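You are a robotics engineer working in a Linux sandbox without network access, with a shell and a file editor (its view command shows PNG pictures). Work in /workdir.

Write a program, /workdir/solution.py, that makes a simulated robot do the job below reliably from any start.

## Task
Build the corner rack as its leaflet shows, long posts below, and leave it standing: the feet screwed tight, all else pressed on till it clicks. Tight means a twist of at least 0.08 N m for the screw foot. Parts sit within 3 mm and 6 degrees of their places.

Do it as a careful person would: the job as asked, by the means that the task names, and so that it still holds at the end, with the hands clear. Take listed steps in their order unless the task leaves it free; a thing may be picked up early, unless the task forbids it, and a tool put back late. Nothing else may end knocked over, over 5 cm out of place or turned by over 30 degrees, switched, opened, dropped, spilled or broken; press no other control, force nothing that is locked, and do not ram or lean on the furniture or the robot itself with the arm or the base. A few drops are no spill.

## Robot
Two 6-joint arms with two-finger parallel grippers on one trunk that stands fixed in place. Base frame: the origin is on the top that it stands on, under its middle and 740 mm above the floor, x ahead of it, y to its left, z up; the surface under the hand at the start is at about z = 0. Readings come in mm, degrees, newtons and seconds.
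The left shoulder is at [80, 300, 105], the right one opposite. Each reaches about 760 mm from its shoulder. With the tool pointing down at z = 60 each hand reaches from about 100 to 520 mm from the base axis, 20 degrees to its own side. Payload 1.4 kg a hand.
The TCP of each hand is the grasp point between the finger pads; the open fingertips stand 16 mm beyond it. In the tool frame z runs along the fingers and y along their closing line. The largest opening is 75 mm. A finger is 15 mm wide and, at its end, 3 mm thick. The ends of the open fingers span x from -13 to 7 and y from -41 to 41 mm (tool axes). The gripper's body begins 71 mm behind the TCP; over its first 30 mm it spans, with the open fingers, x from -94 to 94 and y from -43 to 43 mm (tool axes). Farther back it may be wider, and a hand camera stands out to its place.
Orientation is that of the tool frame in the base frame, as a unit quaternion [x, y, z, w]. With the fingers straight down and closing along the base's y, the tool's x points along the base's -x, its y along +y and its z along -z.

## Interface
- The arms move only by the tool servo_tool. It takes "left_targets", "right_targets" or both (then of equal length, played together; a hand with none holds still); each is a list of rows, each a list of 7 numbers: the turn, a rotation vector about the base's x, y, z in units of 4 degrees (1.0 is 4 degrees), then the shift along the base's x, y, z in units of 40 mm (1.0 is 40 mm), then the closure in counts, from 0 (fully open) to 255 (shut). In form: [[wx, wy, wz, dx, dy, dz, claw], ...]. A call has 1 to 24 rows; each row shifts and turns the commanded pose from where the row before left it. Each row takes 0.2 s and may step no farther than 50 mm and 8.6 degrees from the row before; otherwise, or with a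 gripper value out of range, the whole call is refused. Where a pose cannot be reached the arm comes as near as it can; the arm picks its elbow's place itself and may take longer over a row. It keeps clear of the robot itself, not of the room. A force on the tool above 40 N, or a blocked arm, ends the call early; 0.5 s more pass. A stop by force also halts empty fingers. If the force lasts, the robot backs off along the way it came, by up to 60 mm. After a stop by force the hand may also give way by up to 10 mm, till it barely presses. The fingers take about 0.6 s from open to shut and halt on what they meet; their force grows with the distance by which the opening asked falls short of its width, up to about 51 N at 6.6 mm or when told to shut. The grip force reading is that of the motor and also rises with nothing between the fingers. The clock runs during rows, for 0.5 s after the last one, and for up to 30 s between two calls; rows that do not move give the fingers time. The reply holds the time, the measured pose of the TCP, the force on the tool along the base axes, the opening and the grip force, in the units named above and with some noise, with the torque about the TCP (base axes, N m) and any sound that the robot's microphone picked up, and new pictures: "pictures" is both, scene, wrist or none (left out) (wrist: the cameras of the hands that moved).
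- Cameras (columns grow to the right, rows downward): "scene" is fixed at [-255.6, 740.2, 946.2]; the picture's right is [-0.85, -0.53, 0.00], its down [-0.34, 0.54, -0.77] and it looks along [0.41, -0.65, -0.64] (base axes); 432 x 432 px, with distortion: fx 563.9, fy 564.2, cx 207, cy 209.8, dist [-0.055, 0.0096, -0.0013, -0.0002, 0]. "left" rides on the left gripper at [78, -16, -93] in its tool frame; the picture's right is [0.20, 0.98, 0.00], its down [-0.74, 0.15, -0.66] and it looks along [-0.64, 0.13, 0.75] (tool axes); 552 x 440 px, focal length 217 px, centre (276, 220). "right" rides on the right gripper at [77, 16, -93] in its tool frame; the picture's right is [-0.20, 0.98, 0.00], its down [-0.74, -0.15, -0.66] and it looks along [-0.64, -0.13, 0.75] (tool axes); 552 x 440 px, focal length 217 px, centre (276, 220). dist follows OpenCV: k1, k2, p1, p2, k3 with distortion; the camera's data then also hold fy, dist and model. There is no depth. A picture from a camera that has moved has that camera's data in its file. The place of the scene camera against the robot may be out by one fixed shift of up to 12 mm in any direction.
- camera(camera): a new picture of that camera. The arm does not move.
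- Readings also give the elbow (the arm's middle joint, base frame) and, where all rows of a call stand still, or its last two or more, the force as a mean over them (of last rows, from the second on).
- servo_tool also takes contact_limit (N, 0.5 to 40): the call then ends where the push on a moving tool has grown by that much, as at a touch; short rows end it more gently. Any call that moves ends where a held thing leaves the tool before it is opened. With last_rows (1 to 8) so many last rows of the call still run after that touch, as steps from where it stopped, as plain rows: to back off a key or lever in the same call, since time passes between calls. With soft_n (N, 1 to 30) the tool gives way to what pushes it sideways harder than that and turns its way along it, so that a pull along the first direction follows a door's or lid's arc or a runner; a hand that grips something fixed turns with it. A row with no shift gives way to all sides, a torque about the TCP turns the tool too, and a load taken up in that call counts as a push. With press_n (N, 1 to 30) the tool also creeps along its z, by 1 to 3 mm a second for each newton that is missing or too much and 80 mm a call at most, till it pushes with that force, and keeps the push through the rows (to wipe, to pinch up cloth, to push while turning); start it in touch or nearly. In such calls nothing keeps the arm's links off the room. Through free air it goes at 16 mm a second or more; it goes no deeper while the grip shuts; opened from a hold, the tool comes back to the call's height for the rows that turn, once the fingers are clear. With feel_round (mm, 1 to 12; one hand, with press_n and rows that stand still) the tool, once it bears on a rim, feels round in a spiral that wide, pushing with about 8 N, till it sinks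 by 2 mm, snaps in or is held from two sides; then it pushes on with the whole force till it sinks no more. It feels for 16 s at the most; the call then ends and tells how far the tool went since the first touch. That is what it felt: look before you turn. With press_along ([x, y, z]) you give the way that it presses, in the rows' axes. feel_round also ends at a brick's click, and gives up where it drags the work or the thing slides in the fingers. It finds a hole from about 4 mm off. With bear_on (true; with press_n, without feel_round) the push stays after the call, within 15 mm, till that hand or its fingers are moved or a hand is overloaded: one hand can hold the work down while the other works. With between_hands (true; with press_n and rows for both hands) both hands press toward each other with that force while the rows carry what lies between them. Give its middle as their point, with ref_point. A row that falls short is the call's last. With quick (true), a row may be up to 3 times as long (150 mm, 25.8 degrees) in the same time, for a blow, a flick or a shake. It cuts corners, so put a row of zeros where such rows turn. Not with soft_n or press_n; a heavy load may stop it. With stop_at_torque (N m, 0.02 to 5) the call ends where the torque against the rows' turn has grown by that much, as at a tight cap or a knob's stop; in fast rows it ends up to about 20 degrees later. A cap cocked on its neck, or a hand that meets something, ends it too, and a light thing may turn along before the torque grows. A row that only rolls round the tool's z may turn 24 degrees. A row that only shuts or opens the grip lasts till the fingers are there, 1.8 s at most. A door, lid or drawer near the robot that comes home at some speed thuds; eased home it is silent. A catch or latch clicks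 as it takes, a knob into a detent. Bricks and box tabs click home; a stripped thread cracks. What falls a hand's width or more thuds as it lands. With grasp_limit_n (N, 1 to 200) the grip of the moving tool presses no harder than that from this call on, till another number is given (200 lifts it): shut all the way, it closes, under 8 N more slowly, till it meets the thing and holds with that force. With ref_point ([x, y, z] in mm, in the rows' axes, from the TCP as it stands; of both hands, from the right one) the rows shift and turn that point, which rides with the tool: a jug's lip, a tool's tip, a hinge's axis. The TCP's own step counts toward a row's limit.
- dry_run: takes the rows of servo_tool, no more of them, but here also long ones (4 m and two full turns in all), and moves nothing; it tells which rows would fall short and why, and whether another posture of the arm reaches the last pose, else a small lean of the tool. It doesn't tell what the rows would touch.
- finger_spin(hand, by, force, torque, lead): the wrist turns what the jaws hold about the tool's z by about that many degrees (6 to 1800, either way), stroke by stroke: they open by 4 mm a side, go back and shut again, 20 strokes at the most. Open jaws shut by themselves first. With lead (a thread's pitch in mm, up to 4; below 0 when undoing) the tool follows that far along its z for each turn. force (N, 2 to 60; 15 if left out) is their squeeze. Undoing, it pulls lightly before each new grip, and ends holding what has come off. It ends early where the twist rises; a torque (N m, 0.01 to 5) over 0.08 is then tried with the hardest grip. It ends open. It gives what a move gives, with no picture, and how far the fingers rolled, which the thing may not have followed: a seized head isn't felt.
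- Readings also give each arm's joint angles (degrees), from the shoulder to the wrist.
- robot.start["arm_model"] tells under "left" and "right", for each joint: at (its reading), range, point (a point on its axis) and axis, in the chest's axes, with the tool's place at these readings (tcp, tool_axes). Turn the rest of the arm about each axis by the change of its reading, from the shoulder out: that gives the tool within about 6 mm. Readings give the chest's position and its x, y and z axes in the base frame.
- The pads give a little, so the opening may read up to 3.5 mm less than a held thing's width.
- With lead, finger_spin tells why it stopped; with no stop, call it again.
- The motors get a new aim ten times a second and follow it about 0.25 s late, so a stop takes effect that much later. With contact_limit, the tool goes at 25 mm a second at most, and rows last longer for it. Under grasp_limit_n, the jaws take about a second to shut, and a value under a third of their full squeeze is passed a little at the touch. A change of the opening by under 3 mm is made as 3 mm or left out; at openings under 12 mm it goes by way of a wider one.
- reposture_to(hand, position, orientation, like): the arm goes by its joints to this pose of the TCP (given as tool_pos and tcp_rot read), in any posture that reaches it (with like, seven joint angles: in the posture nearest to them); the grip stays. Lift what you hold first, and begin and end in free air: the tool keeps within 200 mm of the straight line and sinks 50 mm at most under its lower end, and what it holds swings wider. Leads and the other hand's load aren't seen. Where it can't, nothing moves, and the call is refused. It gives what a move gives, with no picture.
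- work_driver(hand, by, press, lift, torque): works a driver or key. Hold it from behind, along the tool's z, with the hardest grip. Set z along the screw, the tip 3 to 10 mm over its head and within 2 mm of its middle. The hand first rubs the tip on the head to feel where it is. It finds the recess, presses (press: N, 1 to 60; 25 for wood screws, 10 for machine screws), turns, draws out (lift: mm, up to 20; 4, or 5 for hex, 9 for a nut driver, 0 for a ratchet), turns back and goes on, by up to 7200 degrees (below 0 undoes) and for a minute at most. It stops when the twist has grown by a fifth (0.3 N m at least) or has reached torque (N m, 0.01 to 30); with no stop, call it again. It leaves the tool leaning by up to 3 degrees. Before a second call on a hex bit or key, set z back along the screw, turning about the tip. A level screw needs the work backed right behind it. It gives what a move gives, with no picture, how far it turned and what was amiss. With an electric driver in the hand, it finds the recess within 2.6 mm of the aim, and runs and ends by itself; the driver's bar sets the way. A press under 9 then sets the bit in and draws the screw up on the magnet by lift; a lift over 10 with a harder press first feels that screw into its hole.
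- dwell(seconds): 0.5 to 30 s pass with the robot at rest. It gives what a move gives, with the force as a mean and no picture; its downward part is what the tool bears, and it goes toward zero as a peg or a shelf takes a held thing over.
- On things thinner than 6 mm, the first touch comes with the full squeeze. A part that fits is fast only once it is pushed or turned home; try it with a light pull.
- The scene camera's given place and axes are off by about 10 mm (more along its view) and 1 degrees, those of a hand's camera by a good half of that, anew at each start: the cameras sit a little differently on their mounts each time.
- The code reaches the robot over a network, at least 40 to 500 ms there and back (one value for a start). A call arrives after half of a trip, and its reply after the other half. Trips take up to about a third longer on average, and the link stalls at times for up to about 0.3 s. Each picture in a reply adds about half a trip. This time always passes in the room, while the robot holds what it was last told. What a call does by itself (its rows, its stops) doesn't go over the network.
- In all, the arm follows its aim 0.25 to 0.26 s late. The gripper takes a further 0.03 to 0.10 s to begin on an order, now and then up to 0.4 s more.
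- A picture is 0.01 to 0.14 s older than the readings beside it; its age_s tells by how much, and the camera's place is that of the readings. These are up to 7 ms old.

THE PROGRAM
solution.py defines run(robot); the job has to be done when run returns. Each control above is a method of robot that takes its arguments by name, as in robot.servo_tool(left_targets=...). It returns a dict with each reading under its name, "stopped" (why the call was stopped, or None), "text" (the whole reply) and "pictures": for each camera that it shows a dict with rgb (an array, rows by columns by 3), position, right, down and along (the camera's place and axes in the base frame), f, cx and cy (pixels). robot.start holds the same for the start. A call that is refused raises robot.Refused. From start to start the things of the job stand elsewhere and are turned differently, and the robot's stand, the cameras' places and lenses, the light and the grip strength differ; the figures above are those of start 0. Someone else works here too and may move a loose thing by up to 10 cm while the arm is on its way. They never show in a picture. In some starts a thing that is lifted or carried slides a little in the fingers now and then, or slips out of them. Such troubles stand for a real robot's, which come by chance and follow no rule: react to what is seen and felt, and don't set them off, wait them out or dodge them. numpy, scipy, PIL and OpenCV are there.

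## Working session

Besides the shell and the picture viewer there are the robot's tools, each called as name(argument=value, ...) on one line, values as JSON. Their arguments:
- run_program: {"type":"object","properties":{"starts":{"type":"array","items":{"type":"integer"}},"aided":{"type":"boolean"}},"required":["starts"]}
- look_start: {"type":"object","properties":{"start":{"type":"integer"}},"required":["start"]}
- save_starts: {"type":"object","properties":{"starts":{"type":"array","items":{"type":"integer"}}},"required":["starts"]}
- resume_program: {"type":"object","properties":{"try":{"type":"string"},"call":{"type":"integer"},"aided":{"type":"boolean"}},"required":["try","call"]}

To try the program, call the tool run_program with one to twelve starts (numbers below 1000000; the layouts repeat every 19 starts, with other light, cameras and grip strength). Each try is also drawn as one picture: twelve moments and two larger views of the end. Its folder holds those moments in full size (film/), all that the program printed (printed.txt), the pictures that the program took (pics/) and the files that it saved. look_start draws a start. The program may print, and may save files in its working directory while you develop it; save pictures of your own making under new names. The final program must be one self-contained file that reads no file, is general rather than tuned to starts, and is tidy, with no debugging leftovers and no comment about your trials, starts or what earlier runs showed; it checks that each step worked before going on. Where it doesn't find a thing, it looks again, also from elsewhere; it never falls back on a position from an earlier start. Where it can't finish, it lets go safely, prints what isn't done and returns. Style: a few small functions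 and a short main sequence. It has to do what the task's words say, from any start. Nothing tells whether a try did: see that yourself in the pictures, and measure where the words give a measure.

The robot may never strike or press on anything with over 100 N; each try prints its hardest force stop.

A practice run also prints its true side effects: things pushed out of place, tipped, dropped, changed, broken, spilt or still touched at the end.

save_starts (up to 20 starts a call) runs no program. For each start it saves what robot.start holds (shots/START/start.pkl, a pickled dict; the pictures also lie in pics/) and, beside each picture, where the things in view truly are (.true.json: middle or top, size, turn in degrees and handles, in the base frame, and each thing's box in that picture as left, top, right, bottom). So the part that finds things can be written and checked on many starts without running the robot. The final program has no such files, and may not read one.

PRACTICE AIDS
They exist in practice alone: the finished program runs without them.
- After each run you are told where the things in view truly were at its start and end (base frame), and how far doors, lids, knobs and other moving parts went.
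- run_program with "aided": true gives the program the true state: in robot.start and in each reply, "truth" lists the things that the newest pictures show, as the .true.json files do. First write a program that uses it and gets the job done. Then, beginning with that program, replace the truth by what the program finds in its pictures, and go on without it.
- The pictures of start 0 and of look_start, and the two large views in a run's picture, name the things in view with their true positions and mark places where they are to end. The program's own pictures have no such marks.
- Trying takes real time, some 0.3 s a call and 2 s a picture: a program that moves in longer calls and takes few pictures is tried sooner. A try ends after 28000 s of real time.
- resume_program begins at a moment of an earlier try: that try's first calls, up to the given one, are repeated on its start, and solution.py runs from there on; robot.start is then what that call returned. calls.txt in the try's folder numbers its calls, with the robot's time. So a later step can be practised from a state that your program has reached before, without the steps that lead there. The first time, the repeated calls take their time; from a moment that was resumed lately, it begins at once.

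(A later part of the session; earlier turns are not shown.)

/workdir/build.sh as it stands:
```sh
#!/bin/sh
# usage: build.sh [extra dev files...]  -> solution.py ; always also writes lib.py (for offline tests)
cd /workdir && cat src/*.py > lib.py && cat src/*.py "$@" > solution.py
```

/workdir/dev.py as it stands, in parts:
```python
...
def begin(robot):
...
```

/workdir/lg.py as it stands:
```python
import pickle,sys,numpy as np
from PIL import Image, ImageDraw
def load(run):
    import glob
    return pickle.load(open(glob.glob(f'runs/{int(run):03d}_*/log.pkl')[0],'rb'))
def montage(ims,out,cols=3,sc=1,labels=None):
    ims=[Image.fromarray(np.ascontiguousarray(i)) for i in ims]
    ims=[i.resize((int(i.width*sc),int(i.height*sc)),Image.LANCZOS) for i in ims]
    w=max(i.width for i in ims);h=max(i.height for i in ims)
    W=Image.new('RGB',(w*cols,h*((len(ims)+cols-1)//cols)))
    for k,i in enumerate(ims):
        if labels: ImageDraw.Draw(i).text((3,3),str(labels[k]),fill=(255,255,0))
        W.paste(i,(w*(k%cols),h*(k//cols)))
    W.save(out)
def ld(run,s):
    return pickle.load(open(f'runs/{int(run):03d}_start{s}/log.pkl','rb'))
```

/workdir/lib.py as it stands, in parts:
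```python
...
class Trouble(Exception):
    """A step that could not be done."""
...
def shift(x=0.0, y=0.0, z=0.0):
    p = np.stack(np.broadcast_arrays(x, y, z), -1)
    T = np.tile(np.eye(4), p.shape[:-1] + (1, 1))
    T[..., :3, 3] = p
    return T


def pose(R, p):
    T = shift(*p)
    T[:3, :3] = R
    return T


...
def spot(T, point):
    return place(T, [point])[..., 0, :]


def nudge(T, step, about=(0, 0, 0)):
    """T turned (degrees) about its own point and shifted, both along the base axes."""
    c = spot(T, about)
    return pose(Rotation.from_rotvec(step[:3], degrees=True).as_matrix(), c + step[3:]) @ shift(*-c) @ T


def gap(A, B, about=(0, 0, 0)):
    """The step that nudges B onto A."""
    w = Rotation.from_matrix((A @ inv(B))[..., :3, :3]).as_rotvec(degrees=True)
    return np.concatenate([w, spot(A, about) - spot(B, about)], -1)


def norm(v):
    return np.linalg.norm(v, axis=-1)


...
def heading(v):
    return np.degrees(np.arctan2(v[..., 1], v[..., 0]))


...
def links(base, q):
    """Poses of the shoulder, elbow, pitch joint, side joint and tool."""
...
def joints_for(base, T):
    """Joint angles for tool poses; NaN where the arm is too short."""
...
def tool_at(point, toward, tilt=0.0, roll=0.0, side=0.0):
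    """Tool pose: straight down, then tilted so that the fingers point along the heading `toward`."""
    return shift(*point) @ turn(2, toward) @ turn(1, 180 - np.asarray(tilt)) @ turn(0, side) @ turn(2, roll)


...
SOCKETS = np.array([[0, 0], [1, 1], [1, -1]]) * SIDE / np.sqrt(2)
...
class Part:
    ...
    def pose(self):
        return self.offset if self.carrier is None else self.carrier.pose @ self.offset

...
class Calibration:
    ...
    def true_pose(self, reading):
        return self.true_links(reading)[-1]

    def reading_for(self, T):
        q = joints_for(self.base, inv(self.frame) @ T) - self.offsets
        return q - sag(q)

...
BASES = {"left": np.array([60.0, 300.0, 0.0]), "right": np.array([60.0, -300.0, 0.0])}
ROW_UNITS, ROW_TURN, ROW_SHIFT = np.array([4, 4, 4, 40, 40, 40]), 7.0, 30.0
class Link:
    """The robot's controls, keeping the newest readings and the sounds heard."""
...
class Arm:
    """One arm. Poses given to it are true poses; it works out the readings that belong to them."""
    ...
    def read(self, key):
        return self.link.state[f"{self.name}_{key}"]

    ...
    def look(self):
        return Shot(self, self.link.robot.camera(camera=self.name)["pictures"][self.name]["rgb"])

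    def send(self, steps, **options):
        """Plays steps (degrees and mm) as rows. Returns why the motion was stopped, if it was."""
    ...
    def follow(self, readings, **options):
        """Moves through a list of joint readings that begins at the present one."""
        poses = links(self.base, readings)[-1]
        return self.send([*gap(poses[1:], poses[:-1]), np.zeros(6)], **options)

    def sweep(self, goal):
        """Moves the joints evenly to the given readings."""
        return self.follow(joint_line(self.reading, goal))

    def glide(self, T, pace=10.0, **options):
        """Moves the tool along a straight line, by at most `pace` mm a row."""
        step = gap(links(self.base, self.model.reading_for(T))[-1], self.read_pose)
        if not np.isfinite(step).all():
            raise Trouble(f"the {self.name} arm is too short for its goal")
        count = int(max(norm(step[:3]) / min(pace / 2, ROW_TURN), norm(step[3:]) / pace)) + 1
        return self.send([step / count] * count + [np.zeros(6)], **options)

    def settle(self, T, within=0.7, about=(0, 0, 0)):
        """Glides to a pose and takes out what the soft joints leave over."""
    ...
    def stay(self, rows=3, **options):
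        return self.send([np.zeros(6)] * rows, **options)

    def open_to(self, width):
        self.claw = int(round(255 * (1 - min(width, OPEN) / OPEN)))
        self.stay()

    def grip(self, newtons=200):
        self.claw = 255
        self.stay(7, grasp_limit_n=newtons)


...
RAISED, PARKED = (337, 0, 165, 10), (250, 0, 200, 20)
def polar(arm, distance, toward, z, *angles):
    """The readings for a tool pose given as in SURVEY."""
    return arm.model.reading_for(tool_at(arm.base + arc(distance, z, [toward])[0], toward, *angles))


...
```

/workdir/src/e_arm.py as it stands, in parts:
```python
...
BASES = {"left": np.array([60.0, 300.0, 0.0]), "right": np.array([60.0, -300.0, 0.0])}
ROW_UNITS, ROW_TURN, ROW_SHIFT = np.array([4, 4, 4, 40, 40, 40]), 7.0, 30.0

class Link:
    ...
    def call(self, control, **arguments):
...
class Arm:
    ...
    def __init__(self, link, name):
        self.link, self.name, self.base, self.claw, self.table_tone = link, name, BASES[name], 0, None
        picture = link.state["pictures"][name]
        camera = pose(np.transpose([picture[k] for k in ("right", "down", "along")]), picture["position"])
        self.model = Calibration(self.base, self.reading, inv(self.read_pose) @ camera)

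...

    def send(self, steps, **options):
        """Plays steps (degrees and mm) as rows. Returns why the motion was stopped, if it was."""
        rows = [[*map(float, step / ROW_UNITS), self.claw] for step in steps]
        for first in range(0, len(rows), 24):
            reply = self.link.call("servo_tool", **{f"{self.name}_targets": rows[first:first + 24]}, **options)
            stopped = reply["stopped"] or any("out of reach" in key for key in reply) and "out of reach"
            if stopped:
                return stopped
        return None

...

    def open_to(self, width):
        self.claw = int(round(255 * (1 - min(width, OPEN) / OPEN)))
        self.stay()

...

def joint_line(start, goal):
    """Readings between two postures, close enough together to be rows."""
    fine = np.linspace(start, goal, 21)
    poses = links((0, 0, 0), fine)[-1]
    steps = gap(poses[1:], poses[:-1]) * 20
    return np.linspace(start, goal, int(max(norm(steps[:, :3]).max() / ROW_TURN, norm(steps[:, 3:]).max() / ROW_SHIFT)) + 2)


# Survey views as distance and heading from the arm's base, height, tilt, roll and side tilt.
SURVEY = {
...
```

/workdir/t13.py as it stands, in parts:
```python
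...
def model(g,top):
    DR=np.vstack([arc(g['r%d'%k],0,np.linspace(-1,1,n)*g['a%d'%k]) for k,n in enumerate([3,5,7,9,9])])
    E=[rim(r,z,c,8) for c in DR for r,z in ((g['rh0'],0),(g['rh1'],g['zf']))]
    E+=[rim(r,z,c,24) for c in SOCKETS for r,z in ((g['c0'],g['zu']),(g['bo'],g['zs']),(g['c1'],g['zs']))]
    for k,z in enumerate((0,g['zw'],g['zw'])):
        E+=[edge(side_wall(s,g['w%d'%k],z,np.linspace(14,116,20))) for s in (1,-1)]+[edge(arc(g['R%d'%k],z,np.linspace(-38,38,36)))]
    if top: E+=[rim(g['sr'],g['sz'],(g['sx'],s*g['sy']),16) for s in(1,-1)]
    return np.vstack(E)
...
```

View /workdir/v/m.png

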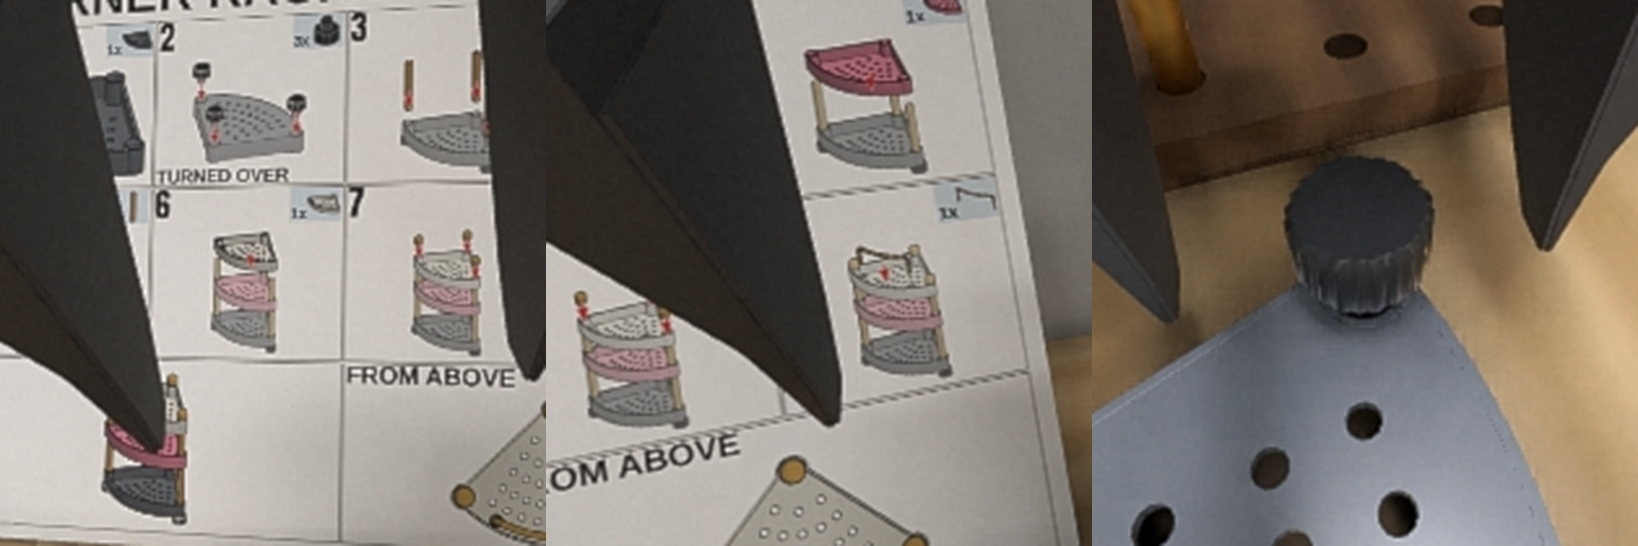

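```bash
cd /workdir && cat >> dev.py <<'EOF'
class X:
    def __init__(s,robot,quiet=True):
        s.robot=robot; s.link,(s.L,s.R),s.trays,s.shots=begin(robot)
    def tr(s,n): return [t for t in s.robot.start['truth'] if n in t['name']]
    def now(s,*ns):
        r=s.robot.camera(camera='scene'); return [t for t in r['truth'] if any(n in t['name'] for n in ns)]
    def show(s,tag,a,*ns):
        st=s.link.state; extra={k[:30]:str(v)[:50] for k,v in st.items() if not k.startswith(('left_','right_','chest','truth','pictures','text','right joints','left joints','time','stopped in')) and v is not None}
        print(len(s.robot.log)-1,tag,a.pose[:3,3],'w',a.opening,'F',a.read('ft_force'),a.read('ft_torque'),extra or '',' '.join('%d,%d,%d/%d/%d'%(*t['centre'],t['yaw'],t['tilt']) for t in s.now(*ns)) if ns else '')
    def go(s,a,T): return a.sweep(a.model.reading_for(T))
EOF
cat > x1.py <<'EOF'
def experiment(robot):
    x=X(robot); L,R=x.L,x.R; G=x.trays['grey']
    f=np.array(x.tr('foot')[0]['centre']); az=heading(f-R.base)
    x.go(R,tool_at([f[0],f[1],135],az)); R.open_to(50)
    R.settle(tool_at([f[0],f[1],42],az)); R.grip(30)
    R.glide(tool_at([f[0],f[1],135],az))
    h=spot(G,[80,45,0]); al=heading(h-L.base)
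    L.open_to(30); x.go(L,tool_at(h+[0,0,110],al,55)); L.settle(tool_at(h+[0,0,22],al,55)); x.show('left above',L)
    L.stay(8,press_n=10,press_along=[0,0,-1],bear_on=True); x.show('left press',L,'grey')
    s=spot(G,[*SOCKETS[2],0]); az=heading(s-R.base)
    x.go(R,tool_at([s[0],s[1],135],az,5))
    at=lambda z,roll: tool_at([s[0],s[1],z],az,0,roll)
    R.settle(at(70,-50),.5); x.show('above',R,'foot'); L.look()
    R.stay(6,press_n=4); x.show('press',R,'foot')
    for k in range(16):
        z=R.pose[2,3]
        for r0 in (-50,0):
            R.follow(R.model.reading_for(at(z,np.linspace(r0,r0+50,9))),press_n=4)
            x.show('turn',R,'foot' if r0==0 else 'grey')
        z=R.pose[2,3]; R.open_to(40); L.look()
        R.follow(R.model.reading_for(at(z,np.linspace(50,-50,16)))); R.settle(at(z,-50)); R.grip(12)
    x.show('left',L)
EOF
./build.sh dev.py x1.py
```

```text
(no output)
```

run_program(starts=[0], aided=true)

```text
start 0: the program ran to its end; ended at 585 s after 286 calls; force stops 1, the hardest at 40 N; side effects: rk low is still touched; picture: runs/012_start0/film.png
truly, at the start (base frame, mm): grey corner tray middle [407.0, -135.0, 15.0], turned 70.0 degrees; screw foot middle [270.0, -304.0, 23.0], turned -90.0 degrees; screw foot middle [270.0, -360.0, 23.0], turned -90.0 degrees; screw foot middle [270.0, -416.0, 23.0], turned -90.0 degrees; long post middle [438.0, -304.0, 59.0], turned -90.0 degrees; long post middle [438.0, -360.0, 59.0], turned -90.0 degrees; long post middle [438.0, -416.0, 59.0], turned -90.0 degrees; pink corner tray middle [267.0, 128.0, 15.0], turned -95.0 degrees; short post middle [382.0, -304.0, 43.0], turned -90.0 degrees; short post middle [382.0, -360.0, 43.0], turned -90.0 degrees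; short post middle [382.0, -416.0, 43.0], turned -90.0 degrees; white corner tray middle [461.0, 124.0, 15.0], turned -92.0 degrees; post finial middle [545.0, -390.0, 11.0], turned 137.0 degrees; post finial middle [199.0, -200.0, 11.0], turned -10.0 degrees; post finial middle [218.0, -394.0, 11.0], turned -96.0 degrees; guard rail middle [451.0, -480.0, 4.0], turned 177.0 degrees
truly, at the end (base frame, mm): grey corner tray middle [396.0, -232.0, 16.0], turned 67.0 degrees; screw foot middle [334.0, -304.0, 41.0], turned -31.0 degrees; screw foot middle [276.0, -419.0, 23.0], turned -82.0 degrees; screw foot middle [288.0, -474.0, 23.0], turned -81.0 degrees; long post middle [428.0, -331.0, 59.0], turned -78.0 degrees; long post middle [440.0, -385.0, 59.0], turned -77.0 degrees; long post middle [452.0, -439.0, 59.0], turned -78.0 degrees; pink corner tray middle [267.0, 128.0, 15.0], turned -95.0 degrees; short post middle [374.0, -343.0, 43.0], turned -78.0 degrees; short post middle [385.0, -397.0, 43.0], turned -78.0 degrees; short post middle [397.0, -451.0, 43.0], turned -78.0 degrees; white corner tray middle [461.0, 124.0, 15.0], turned -92.0 degrees; post finial middle [177.0, -193.0, 11.0], turned 108.0 degrees; post finial middle [218.0, -394.0, 11.0], turned -96.0 degrees; guard rail middle [466.0, -488.0, 11.0], turned 180.0 degrees; post block middle [378.0, -398.0, 11.0], turned -78.0 degrees
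.08]  368,-171,15/84/180
177 turn [ 357.5 -211.8   45.8] w 0.0 F [0.5, -0.1, 6.9] [-0.12, 0.11, 0.08]  332,-257,41/-12/180 272,-369,23/-90/180 272,-424,23/-90/180
186 turn [ 271.  -196.7   46.6] w 0.0 F [2.7, -1.2, 3.9] [-0.02, 0.01, 0.09]  281,-166,15/71/180
188 turn [ 268.9 -192.    46.1] w 0.0 F [2.3, -1.0, 5.7] [-0.07, 0.04, 0.05]  226,-242,41/-26/180 272,-383,23/-88/180 274,-439,23/-86/180
199 turn [ 360.5 -208.4   45.7] w 0.0 F [-2.7, -1.8, 7.1] [-0.14, 0.08, 0.1]  386,-188,15/83/180
201 turn [ 360.4 -210.3   46. ] w 0.0 F [-1.6, -2.7, 6.2] [-0.06, 0.1, 0.06]  347,-274,41/-15/180 272,-383,23/-88/180 274,-439,23/-86/180
210 turn [ 269.6 -196.7   46.8] w 0.0 F [2.4, -0.2, 2.7] [-0.06, 0.02, 0.04]  288,-175,15/91/180
212 turn [ 267.4 -190.4   46.2] w 0.0 F [2.6, -2.4, 5.9] [0.02, -0.03, 0.06]  262,-266,41/-6/180 275,-393,23/-88/180 280,-449,23/-87/180
223 turn [ 357.4 -209.    45.5] w 0.0 F [-1.0, -1.3, 7.6] [-0.16, 0.14, 0.07]  396,-200,15/86/180
225 turn [ 356.9 -210.5   45.9] w 0.0 F [-0.5, -2.0, 7.2] [-0.11, 0.15, 0.11]  363,-288,41/-11/180 275,-393,23/-88/180 281,-449,23/-87/180
235 turn [ 347.2 -217.7   45.8] w 0.0 F [-2.3, 0.0, 6.2] [-0.02, 0.03, 0.08] {'stops so far': '1, the hardest at 40 N'} 362,-205,15/89/180
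237 turn [ 348.4 -213.2   46.2] w 0.0 F [-3.7, 0.8, 5.1] [-0.05, -0.05, 0.02] {'stops so far': '1, the hardest at 40 N'} 333,-295,41/-9/180 276,-405,23/-84/180 285,-460,23/-83/180
248 turn [ 270.3 -186.7   45.8] w 0.0 F [5.2, 0.2, 3.6] [-0.06, 0.05, 0.03] {'stops so far': '1, the hardest at 40 N'} 282,-178,15/67/180
250 turn [ 269.4 -179.3   45.2] w 0.0 F [0.6, -0.5, 5.3] [-0.03, 0.04, 0.03] {'stops so far': '1, the hardest at 40 N'} 223,-249,41/-30/180 276,-407,23/-84/180 286,-461,23/-83/180
261 turn [ 356.  -209.1   45.5] w 0.0 F [-3.1, -2.8, 9.0] [-0.17, 0.12, 0.11] {'stops so far': '1, the hardest at 40 N'} 388,-215,15/73/180
263 turn [ 355.9 -210.5   46.1] w 0.0 F [-1.1, -2.5, 7.4] [-0.14, 0.14, 0.1] {'stops so far': '1, the hardest at 40 N'} 334,-293,41/-25/180 276,-407,23/-84/180 286,-461,23/-83/180
274 turn [ 267.5 -194.9   45.9] w 0.0 F [1.4, 0.0, 5.9] [-0.05, 0.05, 0.05] {'stops so far': '1, the hardest at 40 N'} 289,-203,15/73/180
276 turn [ 266.2 -188.8   45.9] w 0.0 F [-0.2, -0.6, 6.0] [-0.04, 0.04, 0.03] {'stops so far': '1, the hardest at 40 N'} 237,-280,41/-25/180 276,-419,23/-82/180 288,-474,23/-81/180
286 left [393.9 -90.   26. ] w 30.0 F [-2.6, 4.3, 0.8] [-0.17, 0.06, -0.08] {'stops so far': '1, the hardest at 40 N'}
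```

```bash
cd /workdir && tail -n +6 runs/012_start0/printed.txt | sed 's/270,-360,23.*//' | cut -c1-220 | head -22
```

```text
73 left above [406.7 -87.3  51.5] w 30.2 F [0.1, 0.7, 0.7] [-0.02, 0.02, 0.03]  
74 left press [415.9 -96.7  43.2] w 30.2 F [-0.1, 0.9, 3.0] [-0.02, -0.02, 0.0]  408,-136,15/70/180
81 above [ 350.  -211.2   68.3] w 26.6 F [1.1, 0.4, -0.3] [0.0, 0.0, 0.02]  350,-211,50/-22/180 
84 press [ 350.7 -211.1   60.7] w 26.6 F [2.7, 1.5, 5.1] [-0.05, 0.21, 0.0]  351,-211,43/-22/180 
86 turn [ 349.7 -210.8   59.9] w 26.6 F [0.9, -0.5, 8.5] [0.1, 0.25, 0.04]  408,-136,15/70/180
88 turn [ 350.2 -209.8   59.6] w 26.6 F [1.8, -0.9, 6.3] [-0.1, 0.0, 0.05]  351,-211,42/-121/180 
99 turn [ 351.6 -211.1   58.5] w 26.9 F [-0.9, -0.2, 6.8] [-0.07, 0.07, 0.07]  411,-137,15/69/180
101 turn [ 352.3 -210.6   58.3] w 26.9 F [2.5, 0.6, 6.4] [-0.06, 0.0, 0.08]  352,-211,42/143/180 
112 turn [ 349.8 -210.7   57.4] w 26.6 F [-1.9, -0.3, 6.0] [0.04, -0.08, 0.06]  410,-137,15/68/180
114 turn [ 350.5 -209.9   57. ] w 26.6 F [2.0, 0.6, 7.1] [0.07, -0.02, 0.08]  351,-211,41/44/180 
125 turn [ 353.6 -212.2   55.3] w 27.2 F [1.2, -0.2, 7.8] [-0.07, 0.18, 0.11]  410,-141,15/67/180
127 turn [ 353.3 -214.5   55.3] w 27.2 F [1.8, -2.7, 7.6] [0.06, 0.05, 0.06]  350,-214,41/-56/180 
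138 turn [ 242.  -178.4   64.6] w 29.1 F [1.8, 0.7, 2.4] [-0.22, -0.21, 0.08]  320,-145,25/37/172
140 turn [ 234.1 -166.4   52.2] w 28.6 F [1.4, -0.2, 1.2] [-0.04, 0.05, 0.05]  225,-159,41/-109/176 
150 turn [ 350.7 -211.2   46. ] w 0.0 F [-2.1, -0.1, 4.0] [-0.07, 0.1, 0.06]  358,-144,15/85/180
152 turn [ 349.1 -213.6   46.1] w 0.0 F [1.1, -1.6, 5.7] [-0.06, 0.12, 0.04]  323,-231,41/11/180 
162 turn [ 264.  -186.7   46.7] w 0.3 F [2.9, 0.5, 3.2] [-0.08, 0.03, 0.06]  267,-136,15/74/180
164 turn [ 262.7 -179.6   45.9] w 0.3 F [3.7, 0.3, 6.8] [-0.02, 0.04, -0.06]  216,-213,41/-22/180 272,-369,23/-90/180 272,-424,23/-90/180
175 turn [ 357.3 -211.    45.8] w 0.0 F [-0.9, -1.5, 8.5] [-0.14, 0.15, 0.08]  368,-171,15/84/180
177 turn [ 357.5 -211.8   45.8] w 0.0 F [0.5, -0.1, 6.9] [-0.12, 0.11, 0.08]  332,-257,41/-12/180 272,-369,23/-90/180 272,-424,23/-90/180
186 turn [ 271.  -196.7   46.6] w 0.0 F [2.7, -1.2, 3.9] [-0.02, 0.01, 0.09]  281,-166,15/71/180
188 turn [ 268.9 -192.    46.1] w 0.0 F [2.3, -1.0, 5.7] [-0.07, 0.04, 0.05]  226,-242,41/-26/180 272,-383,23/-88/180 274,-439,23/-86/180
```

```bash
cd /workdir && python -c "
from lg import *
np.set_printoptions(precision=1,suppress=True,linewidth=200)
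L=ld(12,0)
for i in list(range(72,76))+list(range(113,140)):
    r=L[i]
    if r['call']=='camera': continue
    h='left' if 'left_targets' in r['kw'] else 'right'
    rows=np.array(r['kw'][h+'_targets']); print(i,round(r['time']),len(rows),rows[:,:6].sum(0)*[4,4,4,40,40,40],int(rows[0,6]),r[h+'_tool_pos'],r[h+'_joint angles'],r['stopped'],[ (k,v) for k,v in r.items() if 'reach' in k or 'went' in k or 'press' in k])
print(L[74]['text'])
"
```

```text
72 146 2 [ 0.1  0.1  0.3  1.   0.8 -0.2] 153 [408.2, -91.6, 55.4] [48.5, 24.0, 0.0, 108.2, -8.2, 89.7, -2.5] None []
73 148 2 [-0.   0.2  0.1  0.4  0.4  0.5] 153 [408.4, -91.4, 55.4] [48.4, 24.0, 0.0, 108.2, -8.2, 89.7, -2.5] None []
74 150 8 [0. 0. 0. 0. 0. 0.] 153 [417.5, -100.9, 47.4] [48.3, 26.6, 0.0, 109.9, -16.7, 89.6, -2.4] None [('left_still pressing with', 10)]
114 221 9 [ -0.1   1.8 -50.    0.5  -0.2   1.3] 255 [350.4, -208.7, 57.5] [10.6, 14.8, 0.0, 103.5, 61.1, 88.0, 43.7] None [('left_still pressing with', 10)]
116 224 3 [0. 0. 0. 0. 0. 0.] 119 [350.5, -208.7, 50.0] [10.6, 15.5, 0.0, 104.3, 59.9, 88.0, 43.7] None [('left_still pressing with', 10)]
118 229 16 [ 0.4 -3.7 99.9 -1.1  0.6 -2.5] 119 [364.0, -216.1, 45.9] [21.1, 15.5, 0.0, 104.9, 56.3, 90.6, -42.7] None [('left_still pressing with', 10)]
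119 230 3 [  1.6   3.7   2.7 -14.4   6.7   9.1] 119 [338.2, -206.3, 52.7] [22.6, 15.0, 0.0, 104.0, 62.9, 86.1, -45.9] None [('left_still pressing with', 10)]
120 232 3 [-0.6 -2.7 -1.8 11.4 -3.1  2.3] 119 [341.8, -206.9, 53.2] [22.3, 14.9, 0.0, 103.9, 62.1, 86.4, -45.0] None [('left_still pressing with', 10)]
121 233 2 [-0.5 -1.7 -0.7  7.8 -2.5  1.8] 119 [350.0, -209.4, 57.1] [21.8, 15.0, 0.0, 102.8, 61.9, 87.5, -44.7] None [('left_still pressing with', 10)]
122 234 2 [ 0.1 -0.1  0.1 -0.4 -0.  -2.1] 119 [351.5, -208.8, 56.1] [21.9, 14.8, 0.0, 103.2, 61.0, 87.7, -44.8] None [('left_still pressing with', 10)]
123 236 2 [-0.1  0.5 -0.2 -1.9 -0.6 -1.1] 119 [352.0, -208.6, 54.8] [21.9, 14.7, 0.0, 103.6, 60.5, 87.6, -44.5] None [('left_still pressing with', 10)]
124 239 7 [0. 0. 0. 0. 0. 0.] 255 [351.2, -208.8, 54.7] [21.9, 14.7, 0.0, 103.7, 60.6, 87.6, -44.4] None [('left_still pressing with', 10)]
125 242 9 [ -0.3   1.8 -50.    0.6  -0.4   1.1] 255 [353.1, -210.8, 54.4] [16.3, 17.0, 0.0, 100.8, 60.1, 88.7, -0.6] None [('left_still pressing with', 10)]
127 246 9 [ -0.1   1.8 -50.    0.5  -0.2   1.3] 255 [353.2, -213.3, 55.6] [10.5, 15.0, 0.0, 103.5, 60.6, 89.5, 43.3] None [('left_still pressing with', 10)]
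129 248 3 [0. 0. 0. 0. 0. 0.] 119 [355.7, -210.2, 49.6] [10.7, 15.8, 0.0, 103.8, 59.4, 89.1, 44.3] None [('left_still pressing with', 10)]
131 253 16 [ 0.4 -3.7 99.9 -1.1  0.6 -2.5] 119 [388.7, -219.4, 49.5] [19.3, 15.6, 0.0, 103.8, 52.0, 91.3, -41.1] None [('left_still pressing with', 10)]
132 255 6 [  0.4   8.7   6.4 -39.1  10.    3.8] 119 [384.3, -217.8, 51.0] [20.0, 15.4, 0.0, 103.8, 53.4, 91.2, -43.7] None [('left_still pressing with', 10)]
133 257 5 [  0.8   7.7   3.1 -34.7   8.4   2.3] 119 [373.2, -216.1, 51.8] [21.0, 15.3, 0.0, 103.7, 56.0, 91.1, -44.1] None [('left_still pressing with', 10)]
134 259 4 [  1.5   5.6   1.7 -23.6   6.7   1.5] 119 [368.2, -215.1, 51.5] [21.3, 15.1, 0.0, 103.9, 56.9, 90.7, -44.9] None [('left_still pressing with', 10)]
135 261 3 [  1.5   4.5   0.4 -18.6   5.7   1.8] 119 [360.3, -213.4, 50.3] [21.6, 14.9, 0.0, 104.5, 57.9, 89.6, -45.3] None [('left_still pressing with', 10)]
136 262 3 [  1.    2.8  -0.3 -10.7   4.    3. ] 119 [342.7, -217.2, 51.2] [21.7, 14.9, 0.0, 104.7, 61.9, 88.8, -45.2] None [('left_still pressing with', 10)]
137 266 7 [0. 0. 0. 0. 0. 0.] 255 [338.7, -216.7, 51.4] [22.0, 14.7, 0.0, 105.0, 62.7, 88.3, -46.8] None [('left_still pressing with', 10)]
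138 268 9 [ -0.3   1.8 -50.    0.6  -0.4   1.1] 255 [241.9, -175.4, 66.5] [15.5, 4.7, 0.0, 118.6, 64.0, 60.7, -15.1] None [('left_still pressing with', 10)]
time: 150.2
left_tool_pos: [417.5, -100.9, 47.4]
left_tcp_rot: [0.372, 0.781, -0.199, 0.461]
left_ft_force: [-0.1, 0.9, 3.0]
left_mean force: [-0.07, -0.7, 4.16]
left_still pressing with: 10
left_ft_torque: [-0.02, -0.02, 0.0]
left_gripper_width: 30.2
left_grip_force: 0.0
left_joint angles: [48.3, 26.6, 0.0, 109.9, -16.7, 89.6, -2.4]
left_elbow: [152.0, 197.0, 341.0]
right_tool_pos: [271.0, -301.9, 132.4]
right_tcp_rot: [0.016, 1.0, 0.02, 0.0]
right_ft_force: [0.4, 0.4, -1.0]
right_mean force: [-0.18, 0.13, -0.89]
right_ft_torque: [0.0, -0.02, -0.01]
right_gripper_width: 26.6
right_grip_force: 27.7
right_joint angles: [-2.2, -3.7, 0.0, 106.6, 77.2, 87.7, -0.4]
right_elbow: [62.7, -300.1, 368.1]
left joints allow a turn about the tool's z of: [110.0, -120.0]
chest position: [0.1, 0.0, 105.0]
chest axes: [[1.0, 0.0, 0.0], [0.0, 1.0, 0.0], [0.0, 0.0, 1.0]]
```

```bash
cd /workdir && cat > x2.py <<'EOF'
def experiment(robot):
    link=Link(robot); L,R=[Arm(link,n) for n in('left','right')]
    R.sweep(polar(R,*RAISED)); R.claw=255
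    P=np.array([215,-90,0.]); az=heading(P-R.base)
    for tilt,side,roll in ((0,0,0),(35,0,0),(55,0,0),(10,25,0),(20,-10,60)):
        T=tool_at(P+[0,0,32],az,tilt,roll,side)
        R.sweep(R.model.reading_for(shift(z=60)@T)); R.glide(T); R.glide(T)
        for k in range(9): R.send([np.array([0,0,0,0,0,-2.5])]*2+[np.zeros(6)]*3)
        for k in range(9): R.send([np.array([0,0,0,0,0,2.5])]*2+[np.zeros(6)]*3)
        R.glide(shift(z=60)@T)
    print(robot.dry_run(right_targets=[[0,0,0,0,0,0,255]])['text'])
    print(robot.dry_run(right_targets=[[0,0,0,20,0,0,255]])['text'])
EOF
./build.sh dev.py x2.py
```

```text
(no output)
```

run_program(starts=[0], aided=true)

```text
start 0: the program ran to its end; ended at 227 s after 113 calls; force stops 3, the hardest at 53 N; side effects: none; picture: runs/013_start0/film.png
truly, at the start (base frame, mm): grey corner tray middle [407.0, -135.0, 15.0], turned 70.0 degrees; screw foot middle [270.0, -304.0, 23.0], turned -90.0 degrees; screw foot middle [270.0, -360.0, 23.0], turned -90.0 degrees; screw foot middle [270.0, -416.0, 23.0], turned -90.0 degrees; long post middle [438.0, -304.0, 59.0], turned -90.0 degrees; long post middle [438.0, -360.0, 59.0], turned -90.0 degrees; long post middle [438.0, -416.0, 59.0], turned -90.0 degrees; pink corner tray middle [267.0, 128.0, 15.0], turned -95.0 degrees; short post middle [382.0, -304.0, 43.0], turned -90.0 degrees; short post middle [382.0, -360.0, 43.0], turned -90.0 degrees; short post middle [382.0, -416.0, 43.0], turned -90.0 degrees; white corner tray middle [461.0, 124.0, 15.0], turned -92.0 degrees; post finial middle [545.0, -390.0, 11.0], turned 137.0 degrees; post finial middle [199.0, -200.0, 11.0], turned -10.0 degrees; post finial middle [218.0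, -394.0, 11.0], turned -96.0 degrees; guard rail middle [451.0, -480.0, 4.0], turned 177.0 degrees
truly, at the end (base frame, mm): grey corner tray middle [407.0, -135.0, 15.0], turned 70.0 degrees; screw foot middle [270.0, -304.0, 23.0], turned -90.0 degrees; screw foot middle [270.0, -360.0, 23.0], turned -90.0 degrees; screw foot middle [270.0, -416.0, 23.0], turned -90.0 degrees; long post middle [438.0, -304.0, 59.0], turned -90.0 degrees; long post middle [438.0, -360.0, 59.0], turned -90.0 degrees; pink corner tray middle [267.0, 128.0, 15.0], turned -95.0 degrees; short post middle [382.0, -304.0, 43.0], turned -90.0 degrees; short post middle [382.0, -360.0, 43.0], turned -90.0 degrees; short post middle [382.0, -416.0, 43.0], turned -90.0 degrees; white corner tray middle [461.0, 124.0, 15.0], turned -92.0 degrees; post finial middle [545.0, -390.0, 11.0], turned 137.0 degrees; post finial middle [199.0, -200.0, 11.0], turned -10.0 degrees; post finial middle [218.0, -394.0, 11.0], turned -96.0 degrees; guard rail middle [451.0, -480.0, 4.0], turned 177.0 degrees; drawer knob middle [380.0, 320.0, 20.0], turned -90.0 degrees
every row is in reach
right hand would fall short: row 1 (row 1: joint 4 at its end (1 is at the shoulder); short by 510.0 mm and 0.0 degrees; no clear posture reaches the last pose from here)
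```

```bash
cd /workdir && cat > t16.py <<'EOF'
from lib import *
from lg import ld
import sys
np.set_printoptions(precision=2,suppress=True,linewidth=220)
def jac(base,q):
    T=links(base,q)[-1]; return np.array([gap(links(base,q+e*1e-3)[-1],T)*[1,1,1,180/np.pi/1e3,180/np.pi/1e3,180/np.pi/1e3]/1e-3 for e in np.eye(6)])
if __name__=='__main__':
    L=ld(13,0); B=BASES['right']; rp=lambda r:pose(Rotation.from_quat(r['right_tcp_rot']).as_matrix(),r['right_tool_pos'])
    aim=rp(L[0]); D=[]
    for i,r in enumerate(L[1:],1):
        if r['call']!='servo_tool': continue
        for row in r['kw']['right_targets']: aim=nudge(aim,np.array(row[:6])*ROW_UNITS)
        q=joints_for(B,rp(r)); d=joints_for(B,aim)-q; F=np.array(r.get('right_mean force',r['right_ft_force'])); tau=-jac(B,q)@np.r_[r['right_ft_torque'],F]
        D.append(np.r_[d,tau])
        if r['stopped'] or i%3==0 and i<70: print(i,r['stopped'],gap(aim,rp(r)),'dq',d,'F',F,'tau',tau)
    D=np.array(D)
    for j in range(6):
        p=np.polyfit(D[:,6+j],D[:,j],1); print(j+1,'deg/Nm',p,'kp',57.3/p[0],'res',np.std(np.polyval(p,D[:,6+j])-D[:,j]))
EOF
python t16.py
```

```text
3 None [ 0.    0.09  0.42 -1.04 -0.55 -1.55] dq [ 0.12 -0.05  0.44 -0.34 -0.07 -0.3 ] F [0.  0.5 0.4] tau [-0.05  0.13  0.21  0.08  0.06 -0.04]
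6 None [-0.26  0.23  0.25 -1.22 -0.11 -1.93] dq [ 0.19  0.32  0.15 -0.13 -0.03 -0.06] F [0.05 0.1  1.24] tau [ 0.02  0.27  0.23 -0.07 -0.01 -0.02]
9 None [-0.26  0.23  0.25 -0.82  0.19 -8.23] dq [ 0.16  1.06  0.82 -1.53 -0.03 -0.08] F [-0.15  0.03  7.12] tau [-0.04  1.76  1.34 -0.28  0.01 -0.01]
12 None [ -0.41   0.28   0.25  -0.72   0.29 -22.43] dq [ 0.19  2.77  2.34 -4.61  0.02 -0.06] F [ 0.23  0.76 17.6 ] tau [-0.02  4.32  3.54 -0.55  0.04 -0.07]
15 None [ -0.36   0.44   0.25  -0.92   0.39 -17.63] dq [ 0.14  2.27  1.75 -3.46 -0.13 -0.1 ] F [ 0.52  1.31 14.2 ] tau [-0.07  3.54  3.11 -0.27  0.03 -0.04]
18 None [-0.36  0.44  0.09 -0.22  0.19 -3.73] dq [-0.01  0.87 -0.04 -0.28 -0.13 -0.1 ] F [-0.29 -1.94  1.9 ] tau [ 0.24  0.29 -0.26 -0.51 -0.11  0.04]
21 None [ 0.57 -0.38  0.08  0.48  1.89  4.07] dq [ 0.13 -0.61 -0.39  0.32 -0.04  0.05] F [ 0.09 -0.12 -1.75] tau [ 0.05 -0.39 -0.3   0.1  -0.02 -0.  ]
24 None [ 0.51 -0.13  0.03 -0.48 -0.67 -0.56] dq [-0.17 -0.64  0.68 -0.53 -0.28 -0.05] F [0.3 1.9 1. ] tau [-0.22  0.19  0.71  0.42  0.16 -0.06]
27 None [ 0.22  0.24  0.02 -1.27 -0.64 -1.52] dq [-0.08 -0.18  0.51 -0.35 -0.32  0.1 ] F [-0.66  0.38  1.5 ] tau [-0.18  0.37  0.48  0.14  0.12 -0.05]
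30 None [ 0.3   0.16 -0.1  -0.47 -0.04 -6.02] dq [-0.12  0.67  1.19 -2.   -0.26  0.16] F [-2.59 -2.67  8.59] tau [-0.08  1.65  1.44 -0.08  0.03 -0.04]
33 None [  0.3    0.16  -0.1    0.53   0.56 -17.92] dq [-0.24  3.02  2.84 -6.   -0.33  0.05] F [ -7.88 -10.18  25.82] tau [-0.08  4.85  3.76 -0.5   0.05 -0.01]
34 stopped in row 4 (right hand): the force on the tool passed its limit at 41 N (the readings are from after the stop); the commanded pose is now the measured one [ -0.08   0.42  -0.21   0.63   0.06 -26.12] dq [-0.3   4.69  3.74 -8.12 -0.29  0.09] F [-12.21 -13.6   36.35] tau [-0.48  7.12  5.71 -0.41  0.41 -0.12]
36 None [ -0.13   0.51  -0.19   0.43   0.06 -26.22] dq [-0.3   4.75  3.68 -8.02 -0.34  0.1 ] F [-1.95 -1.82  3.26] tau [-0.15  0.55  0.17 -0.26  0.09 -0.  ]
39 None [  0.34   0.06  -0.11   1.13   1.16 -19.72] dq [-0.23  3.03  3.24 -6.52 -0.28  0.05] F [-0.43  0.55 -2.02] tau [-0.15 -0.44 -0.58 -0.13  0.09 -0.04]
42 None [  0.37   0.08  -0.21   1.23   1.16 -19.52] dq [-0.25  2.47  3.43 -6.15 -0.26  0.13] F [-0.49 -0.55 -1.87] tau [-0.01 -0.46 -0.82 -0.31  0.   -0.01]
45 None [  0.72   0.09  -0.19   0.36   0.09 -20.14] dq [-0.41  0.42  4.61 -5.56 -0.54  0.11] F [-0.7  0.4 -1.6] tau [-0.24 -0.34 -0.53 -0.13  0.13  0.  ]
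48 None [  0.53   0.01  -0.21   0.92   2.01 -20.11] dq [  0.04   5.9    3.73 -10.06   0.02   0.41] F [ 0.9 -1.3 -0.2] tau [ 0.35 -0.1  -0.24 -0.13 -0.21  0.08]
51 None [  0.48  -0.02  -0.12   0.22   0.91 -25.61] dq [ -0.02   8.61   4.57 -13.58  -0.08   0.28] F [-2.63 -5.1  11.94] tau [ 0.08  0.38  0.87 -0.99  0.07 -0.01]
54 stopped in row 3 (right hand): the force on the tool passed its limit at 53 N (the readings are from after the stop); the commanded pose is now the measured one [  1.54  -0.86  -0.49   0.62   0.51 -37.21] dq [  0.08  13.98   7.43 -23.16   0.33   0.52] F [-0.5 -0.9  1.2] tau [ 0.06  0.11  0.05 -0.08 -0.05 -0.01]
57 stopped in row 3 (right hand): the force on the tool passed its limit at 49 N (the readings are from after the stop); the commanded pose is now the measured one [  1.52  -0.81  -0.54   0.92   0.01 -52.11] dq [ -0.11  22.67   9.14 -33.52   0.2    0.46] F [-1.6 -2.   2.9] tau [-0.06  0.42  0.24 -0.04  0.07 -0.02]
60 None [  2.05  -1.29  -0.52   2.92   2.21 -47.21] dq [ -0.17  16.94   9.51 -28.86   0.18   0.35] F [ 1.25 -0.73 -2.13] tau [ 0.33 -0.48 -0.77 -0.3  -0.23  0.11]
63 None [  2.09  -1.26  -0.61   2.02   1.01 -47.41] dq [ -0.15  11.96  10.49 -24.89   0.24   0.46] F [ 0.98  0.21 -1.9 ] tau [ 0.18 -0.38 -0.52 -0.14 -0.1   0.01]
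66 None [  2.09  -1.26  -0.61   1.92   1.11 -46.91] dq [ -0.1    8.4   10.93 -21.77   0.28   0.49] F [-0.14 -0.81 -1.4 ] tau [ 0.06 -0.32 -0.71 -0.31 -0.05  0.05]
69 None [  1.36  -1.87   0.51   1.33   1.29 -50.44] dq [  0.57   4.49   7.99 -14.45   1.22  -0.03] F [ 0.  -0.1  1. ] tau [ 0.01  0.23  0.17 -0.05 -0.01  0.03]
1 deg/Nm [1.04 0.25] kp 54.884826415229846 res 0.4408703597314605
2 deg/Nm [0.49 5.  ] kp 117.61804275702892 res 4.929217332926178
3 deg/Nm [-0.08  5.43] kp -716.2586283979336 res 3.5482709805448307
4 deg/Nm [  7.88 -10.15] kp 7.272009811047583 res 8.184202432202156
5 deg/Nm [3.24 0.55] kp 17.68827712271923 res 1.20853109834887
6 deg/Nm [1.86 0.47] kp 30.80553121422519 res 0.7994674423913647
```

```bash
cd /workdir
python - <<'EOF'
s=open('src/e_arm.py').read()
a=s.index('    def send(self'); b=s.index('    def open_to')
s=s[:a]+'''    def follow(self, aims, rest=1, **options):
        """Commands these joint readings one after another, then rests. Returns why it was stopped, if it was."""
        aims = np.vstack([self.aim, *aims, *[aims[-1]] * rest])
        if not np.isfinite(aims).all():
            raise Trouble(f"the {self.name} arm is too short for its goal")
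        poses = links(self.base, aims)[-1]
        rows = [[*map(float, step / ROW_UNITS), self.claw] for step in gap(poses[1:], poses[:-1])]
        for first in range(0, len(rows), 24):
            reply = self.link.call("servo_tool", **{f"{self.name}_targets": rows[first:first + 24]}, **options)
            stopped = reply["stopped"] or any("out of reach" in key for key in reply) and "out of reach"
            if stopped:
                self.aim = self.reading
                return stopped
        self.aim = aims[-1]
        return None

    def sweep(self, aim, pace=ROW_SHIFT, **options):
        """Moves the joints evenly to the given readings."""
        return self.follow(joint_line(self.aim, aim, pace)[1:], **options)

    def glide(self, T, pace=10.0, **options):
        """Moves the tool along a straight line, by at most `pace` mm a row."""
        start = self.model.true_pose(self.aim)
        step = gap(T, start)
        count = int(max(norm(step[:3]) / min(pace / 2, ROW_TURN), norm(step[3:]) / pace)) + 1
        line = np.array([nudge(start, step * k / count) for k in range(1, count + 1)])
        return self.follow(self.model.reading_for(line), **options)

    def settle(self, T, within=0.7, about=(0, 0, 0)):
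        """Glides to a pose and takes out what the joints' friction leaves over."""
        goal, stopped = self.model.reading_for(T), self.glide(T)
        for _ in range(5):
            miss = gap(T, self.pose, about)
            if stopped or max(norm(miss[:3]), norm(miss[3:])) < within:
                break
            stopped = self.sweep(goal + np.clip(self.aim - self.reading, -PLAY, PLAY))
        return stopped

    def stay(self, rows=3, **options):
        return self.follow([self.aim], rows - 1, **options)

'''+s[b:]
s=s.replace("        picture = link.state[","        self.aim, picture = self.reading, link.state[")
s=s.replace("ROW_UNITS, ROW_TURN","PLAY = np.array([0.8, 1.2, 1.5, 2.5, 2.0, 2.0])  # most degrees by which friction holds a joint off its aim\nROW_UNITS, ROW_TURN")
a=s.index('def joint_line'); b=s.index('# Survey views')
s=s[:a]+'''def joint_line(start, goal, pace=ROW_SHIFT):
    """Readings between two postures, close enough together to be rows."""
    if not np.isfinite(goal).all():
        raise Trouble("a goal lies out of reach")
    poses = links((0, 0, 0), np.linspace(start, goal, 21))[-1]
    steps = gap(poses[1:], poses[:-1]) * 20
    return np.linspace(start, goal, int(max(norm(steps[:, :3]).max() / ROW_TURN, norm(steps[:, 3:]).max() / pace)) + 2)


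'''+s[b:]
open('src/e_arm.py','w').write(s)
EOF
cat > x2.py <<'EOF'
def experiment(robot):
    link=Link(robot); L,R=[Arm(link,n) for n in('left','right')]
    R.sweep(polar(R,*RAISED)); R.claw=255
    P=np.array([215,-90,0.]); az=heading(P-R.base)
    for tilt,side,roll in ((0,0,0),(25,10,30)):
        T=tool_at(P+[0,0,32],az,tilt,roll,side)
        R.sweep(R.model.reading_for(shift(z=60)@T)); R.settle(T); R.glide(shift(z=-30)@T,3); q=R.aim
        for j,a in enumerate([1,1,1,5,5,5]):
            for k in (.5,1,.5,0,-.5,-1,-.5,0):
                if R.sweep(q+np.eye(6)[j]*a*k,rest=4): print('stop',j,k)
        R.glide(shift(z=60)@T)
EOF
./build.sh dev.py x2.py; sed -i 's/ld(13,0)/ld(14,0)/; s/if r\[.stopped.\] or i%3==0 and i<70/if r["stopped"] or 34<i<52/' t16.py
```

```text
(no output)
```

run_program(starts=[0], aided=true)

```text
start 0: the program ran to its end; ended at 226 s after 111 calls; force stops 0; side effects: none; picture: runs/014_start0/film.png
truly, at the start (base frame, mm): grey corner tray middle [407.0, -135.0, 15.0], turned 70.0 degrees; screw foot middle [270.0, -304.0, 23.0], turned -90.0 degrees; screw foot middle [270.0, -360.0, 23.0], turned -90.0 degrees; screw foot middle [270.0, -416.0, 23.0], turned -90.0 degrees; long post middle [438.0, -304.0, 59.0], turned -90.0 degrees; long post middle [438.0, -360.0, 59.0], turned -90.0 degrees; long post middle [438.0, -416.0, 59.0], turned -90.0 degrees; pink corner tray middle [267.0, 128.0, 15.0], turned -95.0 degrees; short post middle [382.0, -304.0, 43.0], turned -90.0 degrees; short post middle [382.0, -360.0, 43.0], turned -90.0 degrees; short post middle [382.0, -416.0, 43.0], turned -90.0 degrees; white corner tray middle [461.0, 124.0, 15.0], turned -92.0 degrees; post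 finial middle [545.0, -390.0, 11.0], turned 137.0 degrees; post finial middle [199.0, -200.0, 11.0], turned -10.0 degrees; post finial middle [218.0, -394.0, 11.0], turned -96.0 degrees; guard rail middle [451.0, -480.0, 4.0], turned 177.0 degrees
truly, at the end (base frame, mm): grey corner tray middle [407.0, -135.0, 15.0], turned 70.0 degrees; screw foot middle [270.0, -304.0, 23.0], turned -90.0 degrees; screw foot middle [270.0, -360.0, 23.0], turned -90.0 degrees; screw foot middle [270.0, -416.0, 23.0], turned -90.0 degrees; long post middle [438.0, -304.0, 59.0], turned -90.0 degrees; long post middle [438.0, -360.0, 59.0], turned -90.0 degrees; long post middle [438.0, -416.0, 59.0], turned -90.0 degrees; pink corner tray middle [267.0, 128.0, 15.0], turned -95.0 degrees; short post middle [382.0, -304.0, 43.0], turned -90.0 degrees; white corner tray middle [461.0, 124.0, 15.0], turned -92.0 degrees; post finial middle [545.0, -390.0, 11.0], turned 137.0 degrees; post finial middle [199.0, -200.0, 11.0], turned -10.0 degrees; post finial middle [218.0, -394.0, 11.0], turned -96.0 degrees; drawer knob middle [380.0, 320.0, 20.0], turned -90.0 degrees; drawer knob middle [430.0, 320.0, 20.0], turned -90.0 degrees; knob block middle [430.0, 320.0, 9.0], turned -90.0 degrees
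```

```bash
cd /workdir && python t16.py | cut -c1-200
```

```text
35 None [ -3.75   2.86   0.08 -11.33 -15.42  -7.21] dq [-0.04  1.27  1.4   2.05 -0.06 -0.12] F [1.34 1.3  6.36] tau [ 0.04  1.75  1.86  0.22 -0.01  0.05]
36 None [-1.85  1.58  0.08 -5.98 -8.23 -9.36] dq [-0.1   1.13  1.49 -0.19 -0.16 -0.18] F [-0.46 -0.46  7.76] tau [-0.02  1.9   1.29 -0.42  0.02 -0.02]
37 None [ -0.2    0.29   0.08  -0.47  -0.45 -11.56] dq [-0.03  1.33  1.32 -2.31 -0.11 -0.11] F [-0.35  0.02  9.55] tau [-0.04  2.33  1.74 -0.42  0.06 -0.06]
38 None [  1.55  -0.94   0.09   5.9    7.49 -13.3 ] dq [-0.13  1.59  1.07 -4.46 -0.17 -0.21] F [ 0.46  0.53 11.06] tau [ 0.04  2.67  2.24 -0.36 -0.04 -0.02]
39 None [  3.45  -2.23   0.1   12.2   15.89 -14.38] dq [-0.2   1.74  0.86 -6.7  -0.27 -0.28] F [-0.62 -2.11 11.66] tau [ 0.19  2.57  1.4  -1.04 -0.1   0.03]
40 None [  1.6   -0.79   0.09   5.8    8.09 -13.  ] dq [-0.13  1.69  0.87 -4.32 -0.32 -0.22] F [-0.41 -0.28 10.29] tau [-0.03  2.45  1.77 -0.53 -0.05 -0.02]
41 None [ -0.2    0.55   0.08  -0.17  -0.15 -11.36] dq [-0.15  1.54  1.04 -2.09 -0.32 -0.24] F [-1.16 -1.76  8.4 ] tau [ 0.02  1.95  0.94 -0.75 -0.05  0.01]
42 None [ -1.24  -0.84   0.08   4.86  -4.37 -11.29] dq [-0.44  1.45  1.15 -2.11  1.41 -0.52] F [-0.52  0.39  7.97] tau [-0.19  1.99  1.55 -0.27  0.16 -0.01]
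43 None [ -2.21  -2.34  -0.17  10.18  -8.19 -10.8 ] dq [-0.74  1.36  1.21 -2.2   3.19 -0.56] F [-3.31 -0.7   8.25] tau [-0.65  1.89  0.78 -0.84  0.47 -0.03]
44 None [ -0.93  -0.43  -0.17   4.66  -4.17 -11.29] dq [-0.71  1.45  1.14 -2.12  0.9  -0.53] F [-0.72  1.58  9.16] tau [-0.44  2.32  2.03 -0.15  0.18 -0.02]
45 None [  0.1    0.96  -0.17  -0.37  -0.45 -11.56] dq [-0.47  1.48  1.17 -2.16 -0.83 -0.3 ] F [-1.14 -1.48  8.07] tau [-0.02  1.88  0.95 -0.69 -0.07  0.01]
46 None [  1.38   2.35  -0.18  -5.69   3.37 -11.41] dq [-0.27  1.28  1.4  -2.39 -2.72 -0.1 ] F [ 0.47 -0.3   8.22] tau [ 0.16  2.05  1.59 -0.29 -0.22  0.01]
47 None [  2.22   3.38   0.07 -10.5    7.18 -10.95] dq [ 0.2   1.28  1.4  -2.45 -4.04  0.12] F [ 1.93 -1.66  8.26] tau [ 0.68  2.05  1.54 -0.33 -0.55  0.08]
48 None [  0.68   1.48   0.08  -4.99   3.07 -11.51] dq [ 0.24  1.37  1.31 -2.34 -1.59  0.16] F [ 1.44 -0.18  8.97] tau [ 0.3   2.26  1.95 -0.18 -0.24  0.08]
49 None [ -0.15   0.19   0.19  -0.17  -0.85 -11.76] dq [-0.08  1.22  1.48 -2.47 -0.06 -0.26] F [ 0.65 -0.32  8.3 ] tau [ 0.18  2.01  1.57 -0.34 -0.08  0.04]
50 None [ -0.06   0.5   -0.52  -1.19   0.02 -11.73] dq [-0.1   1.34  1.36 -2.35 -0.37  0.42] F [ 0.22 -0.75  8.46] tau [ 0.11  2.01  1.41 -0.47 -0.1   0.08]
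51 None [  0.15   0.86  -0.61  -1.95   0.96 -11.61] dq [-0.11  1.43  1.24 -2.28 -0.78  0.5 ] F [2.11 1.01 8.83] tau [ 0.2   2.28  2.32  0.08 -0.2   0.13]
1 deg/Nm [ 0.81 -0.2 ] kp 70.76883097379589 res 0.1717887421517823
2 deg/Nm [ 0.73 -0.16] kp 78.82067915177731 res 0.18273829071067613
3 deg/Nm [0.6  0.35] kp 95.42865759004385 res 0.32364792546104293
4 deg/Nm [ 2.98 -1.45] kp 19.258066202532277 res 1.1536107092738557
5 deg/Nm [ 4.89 -0.1 ] kp 11.721646654492972 res 0.5652916468473644
6 deg/Nm [ 3.79 -0.15] kp 15.11283890964705 res 0.22662761310803187
```

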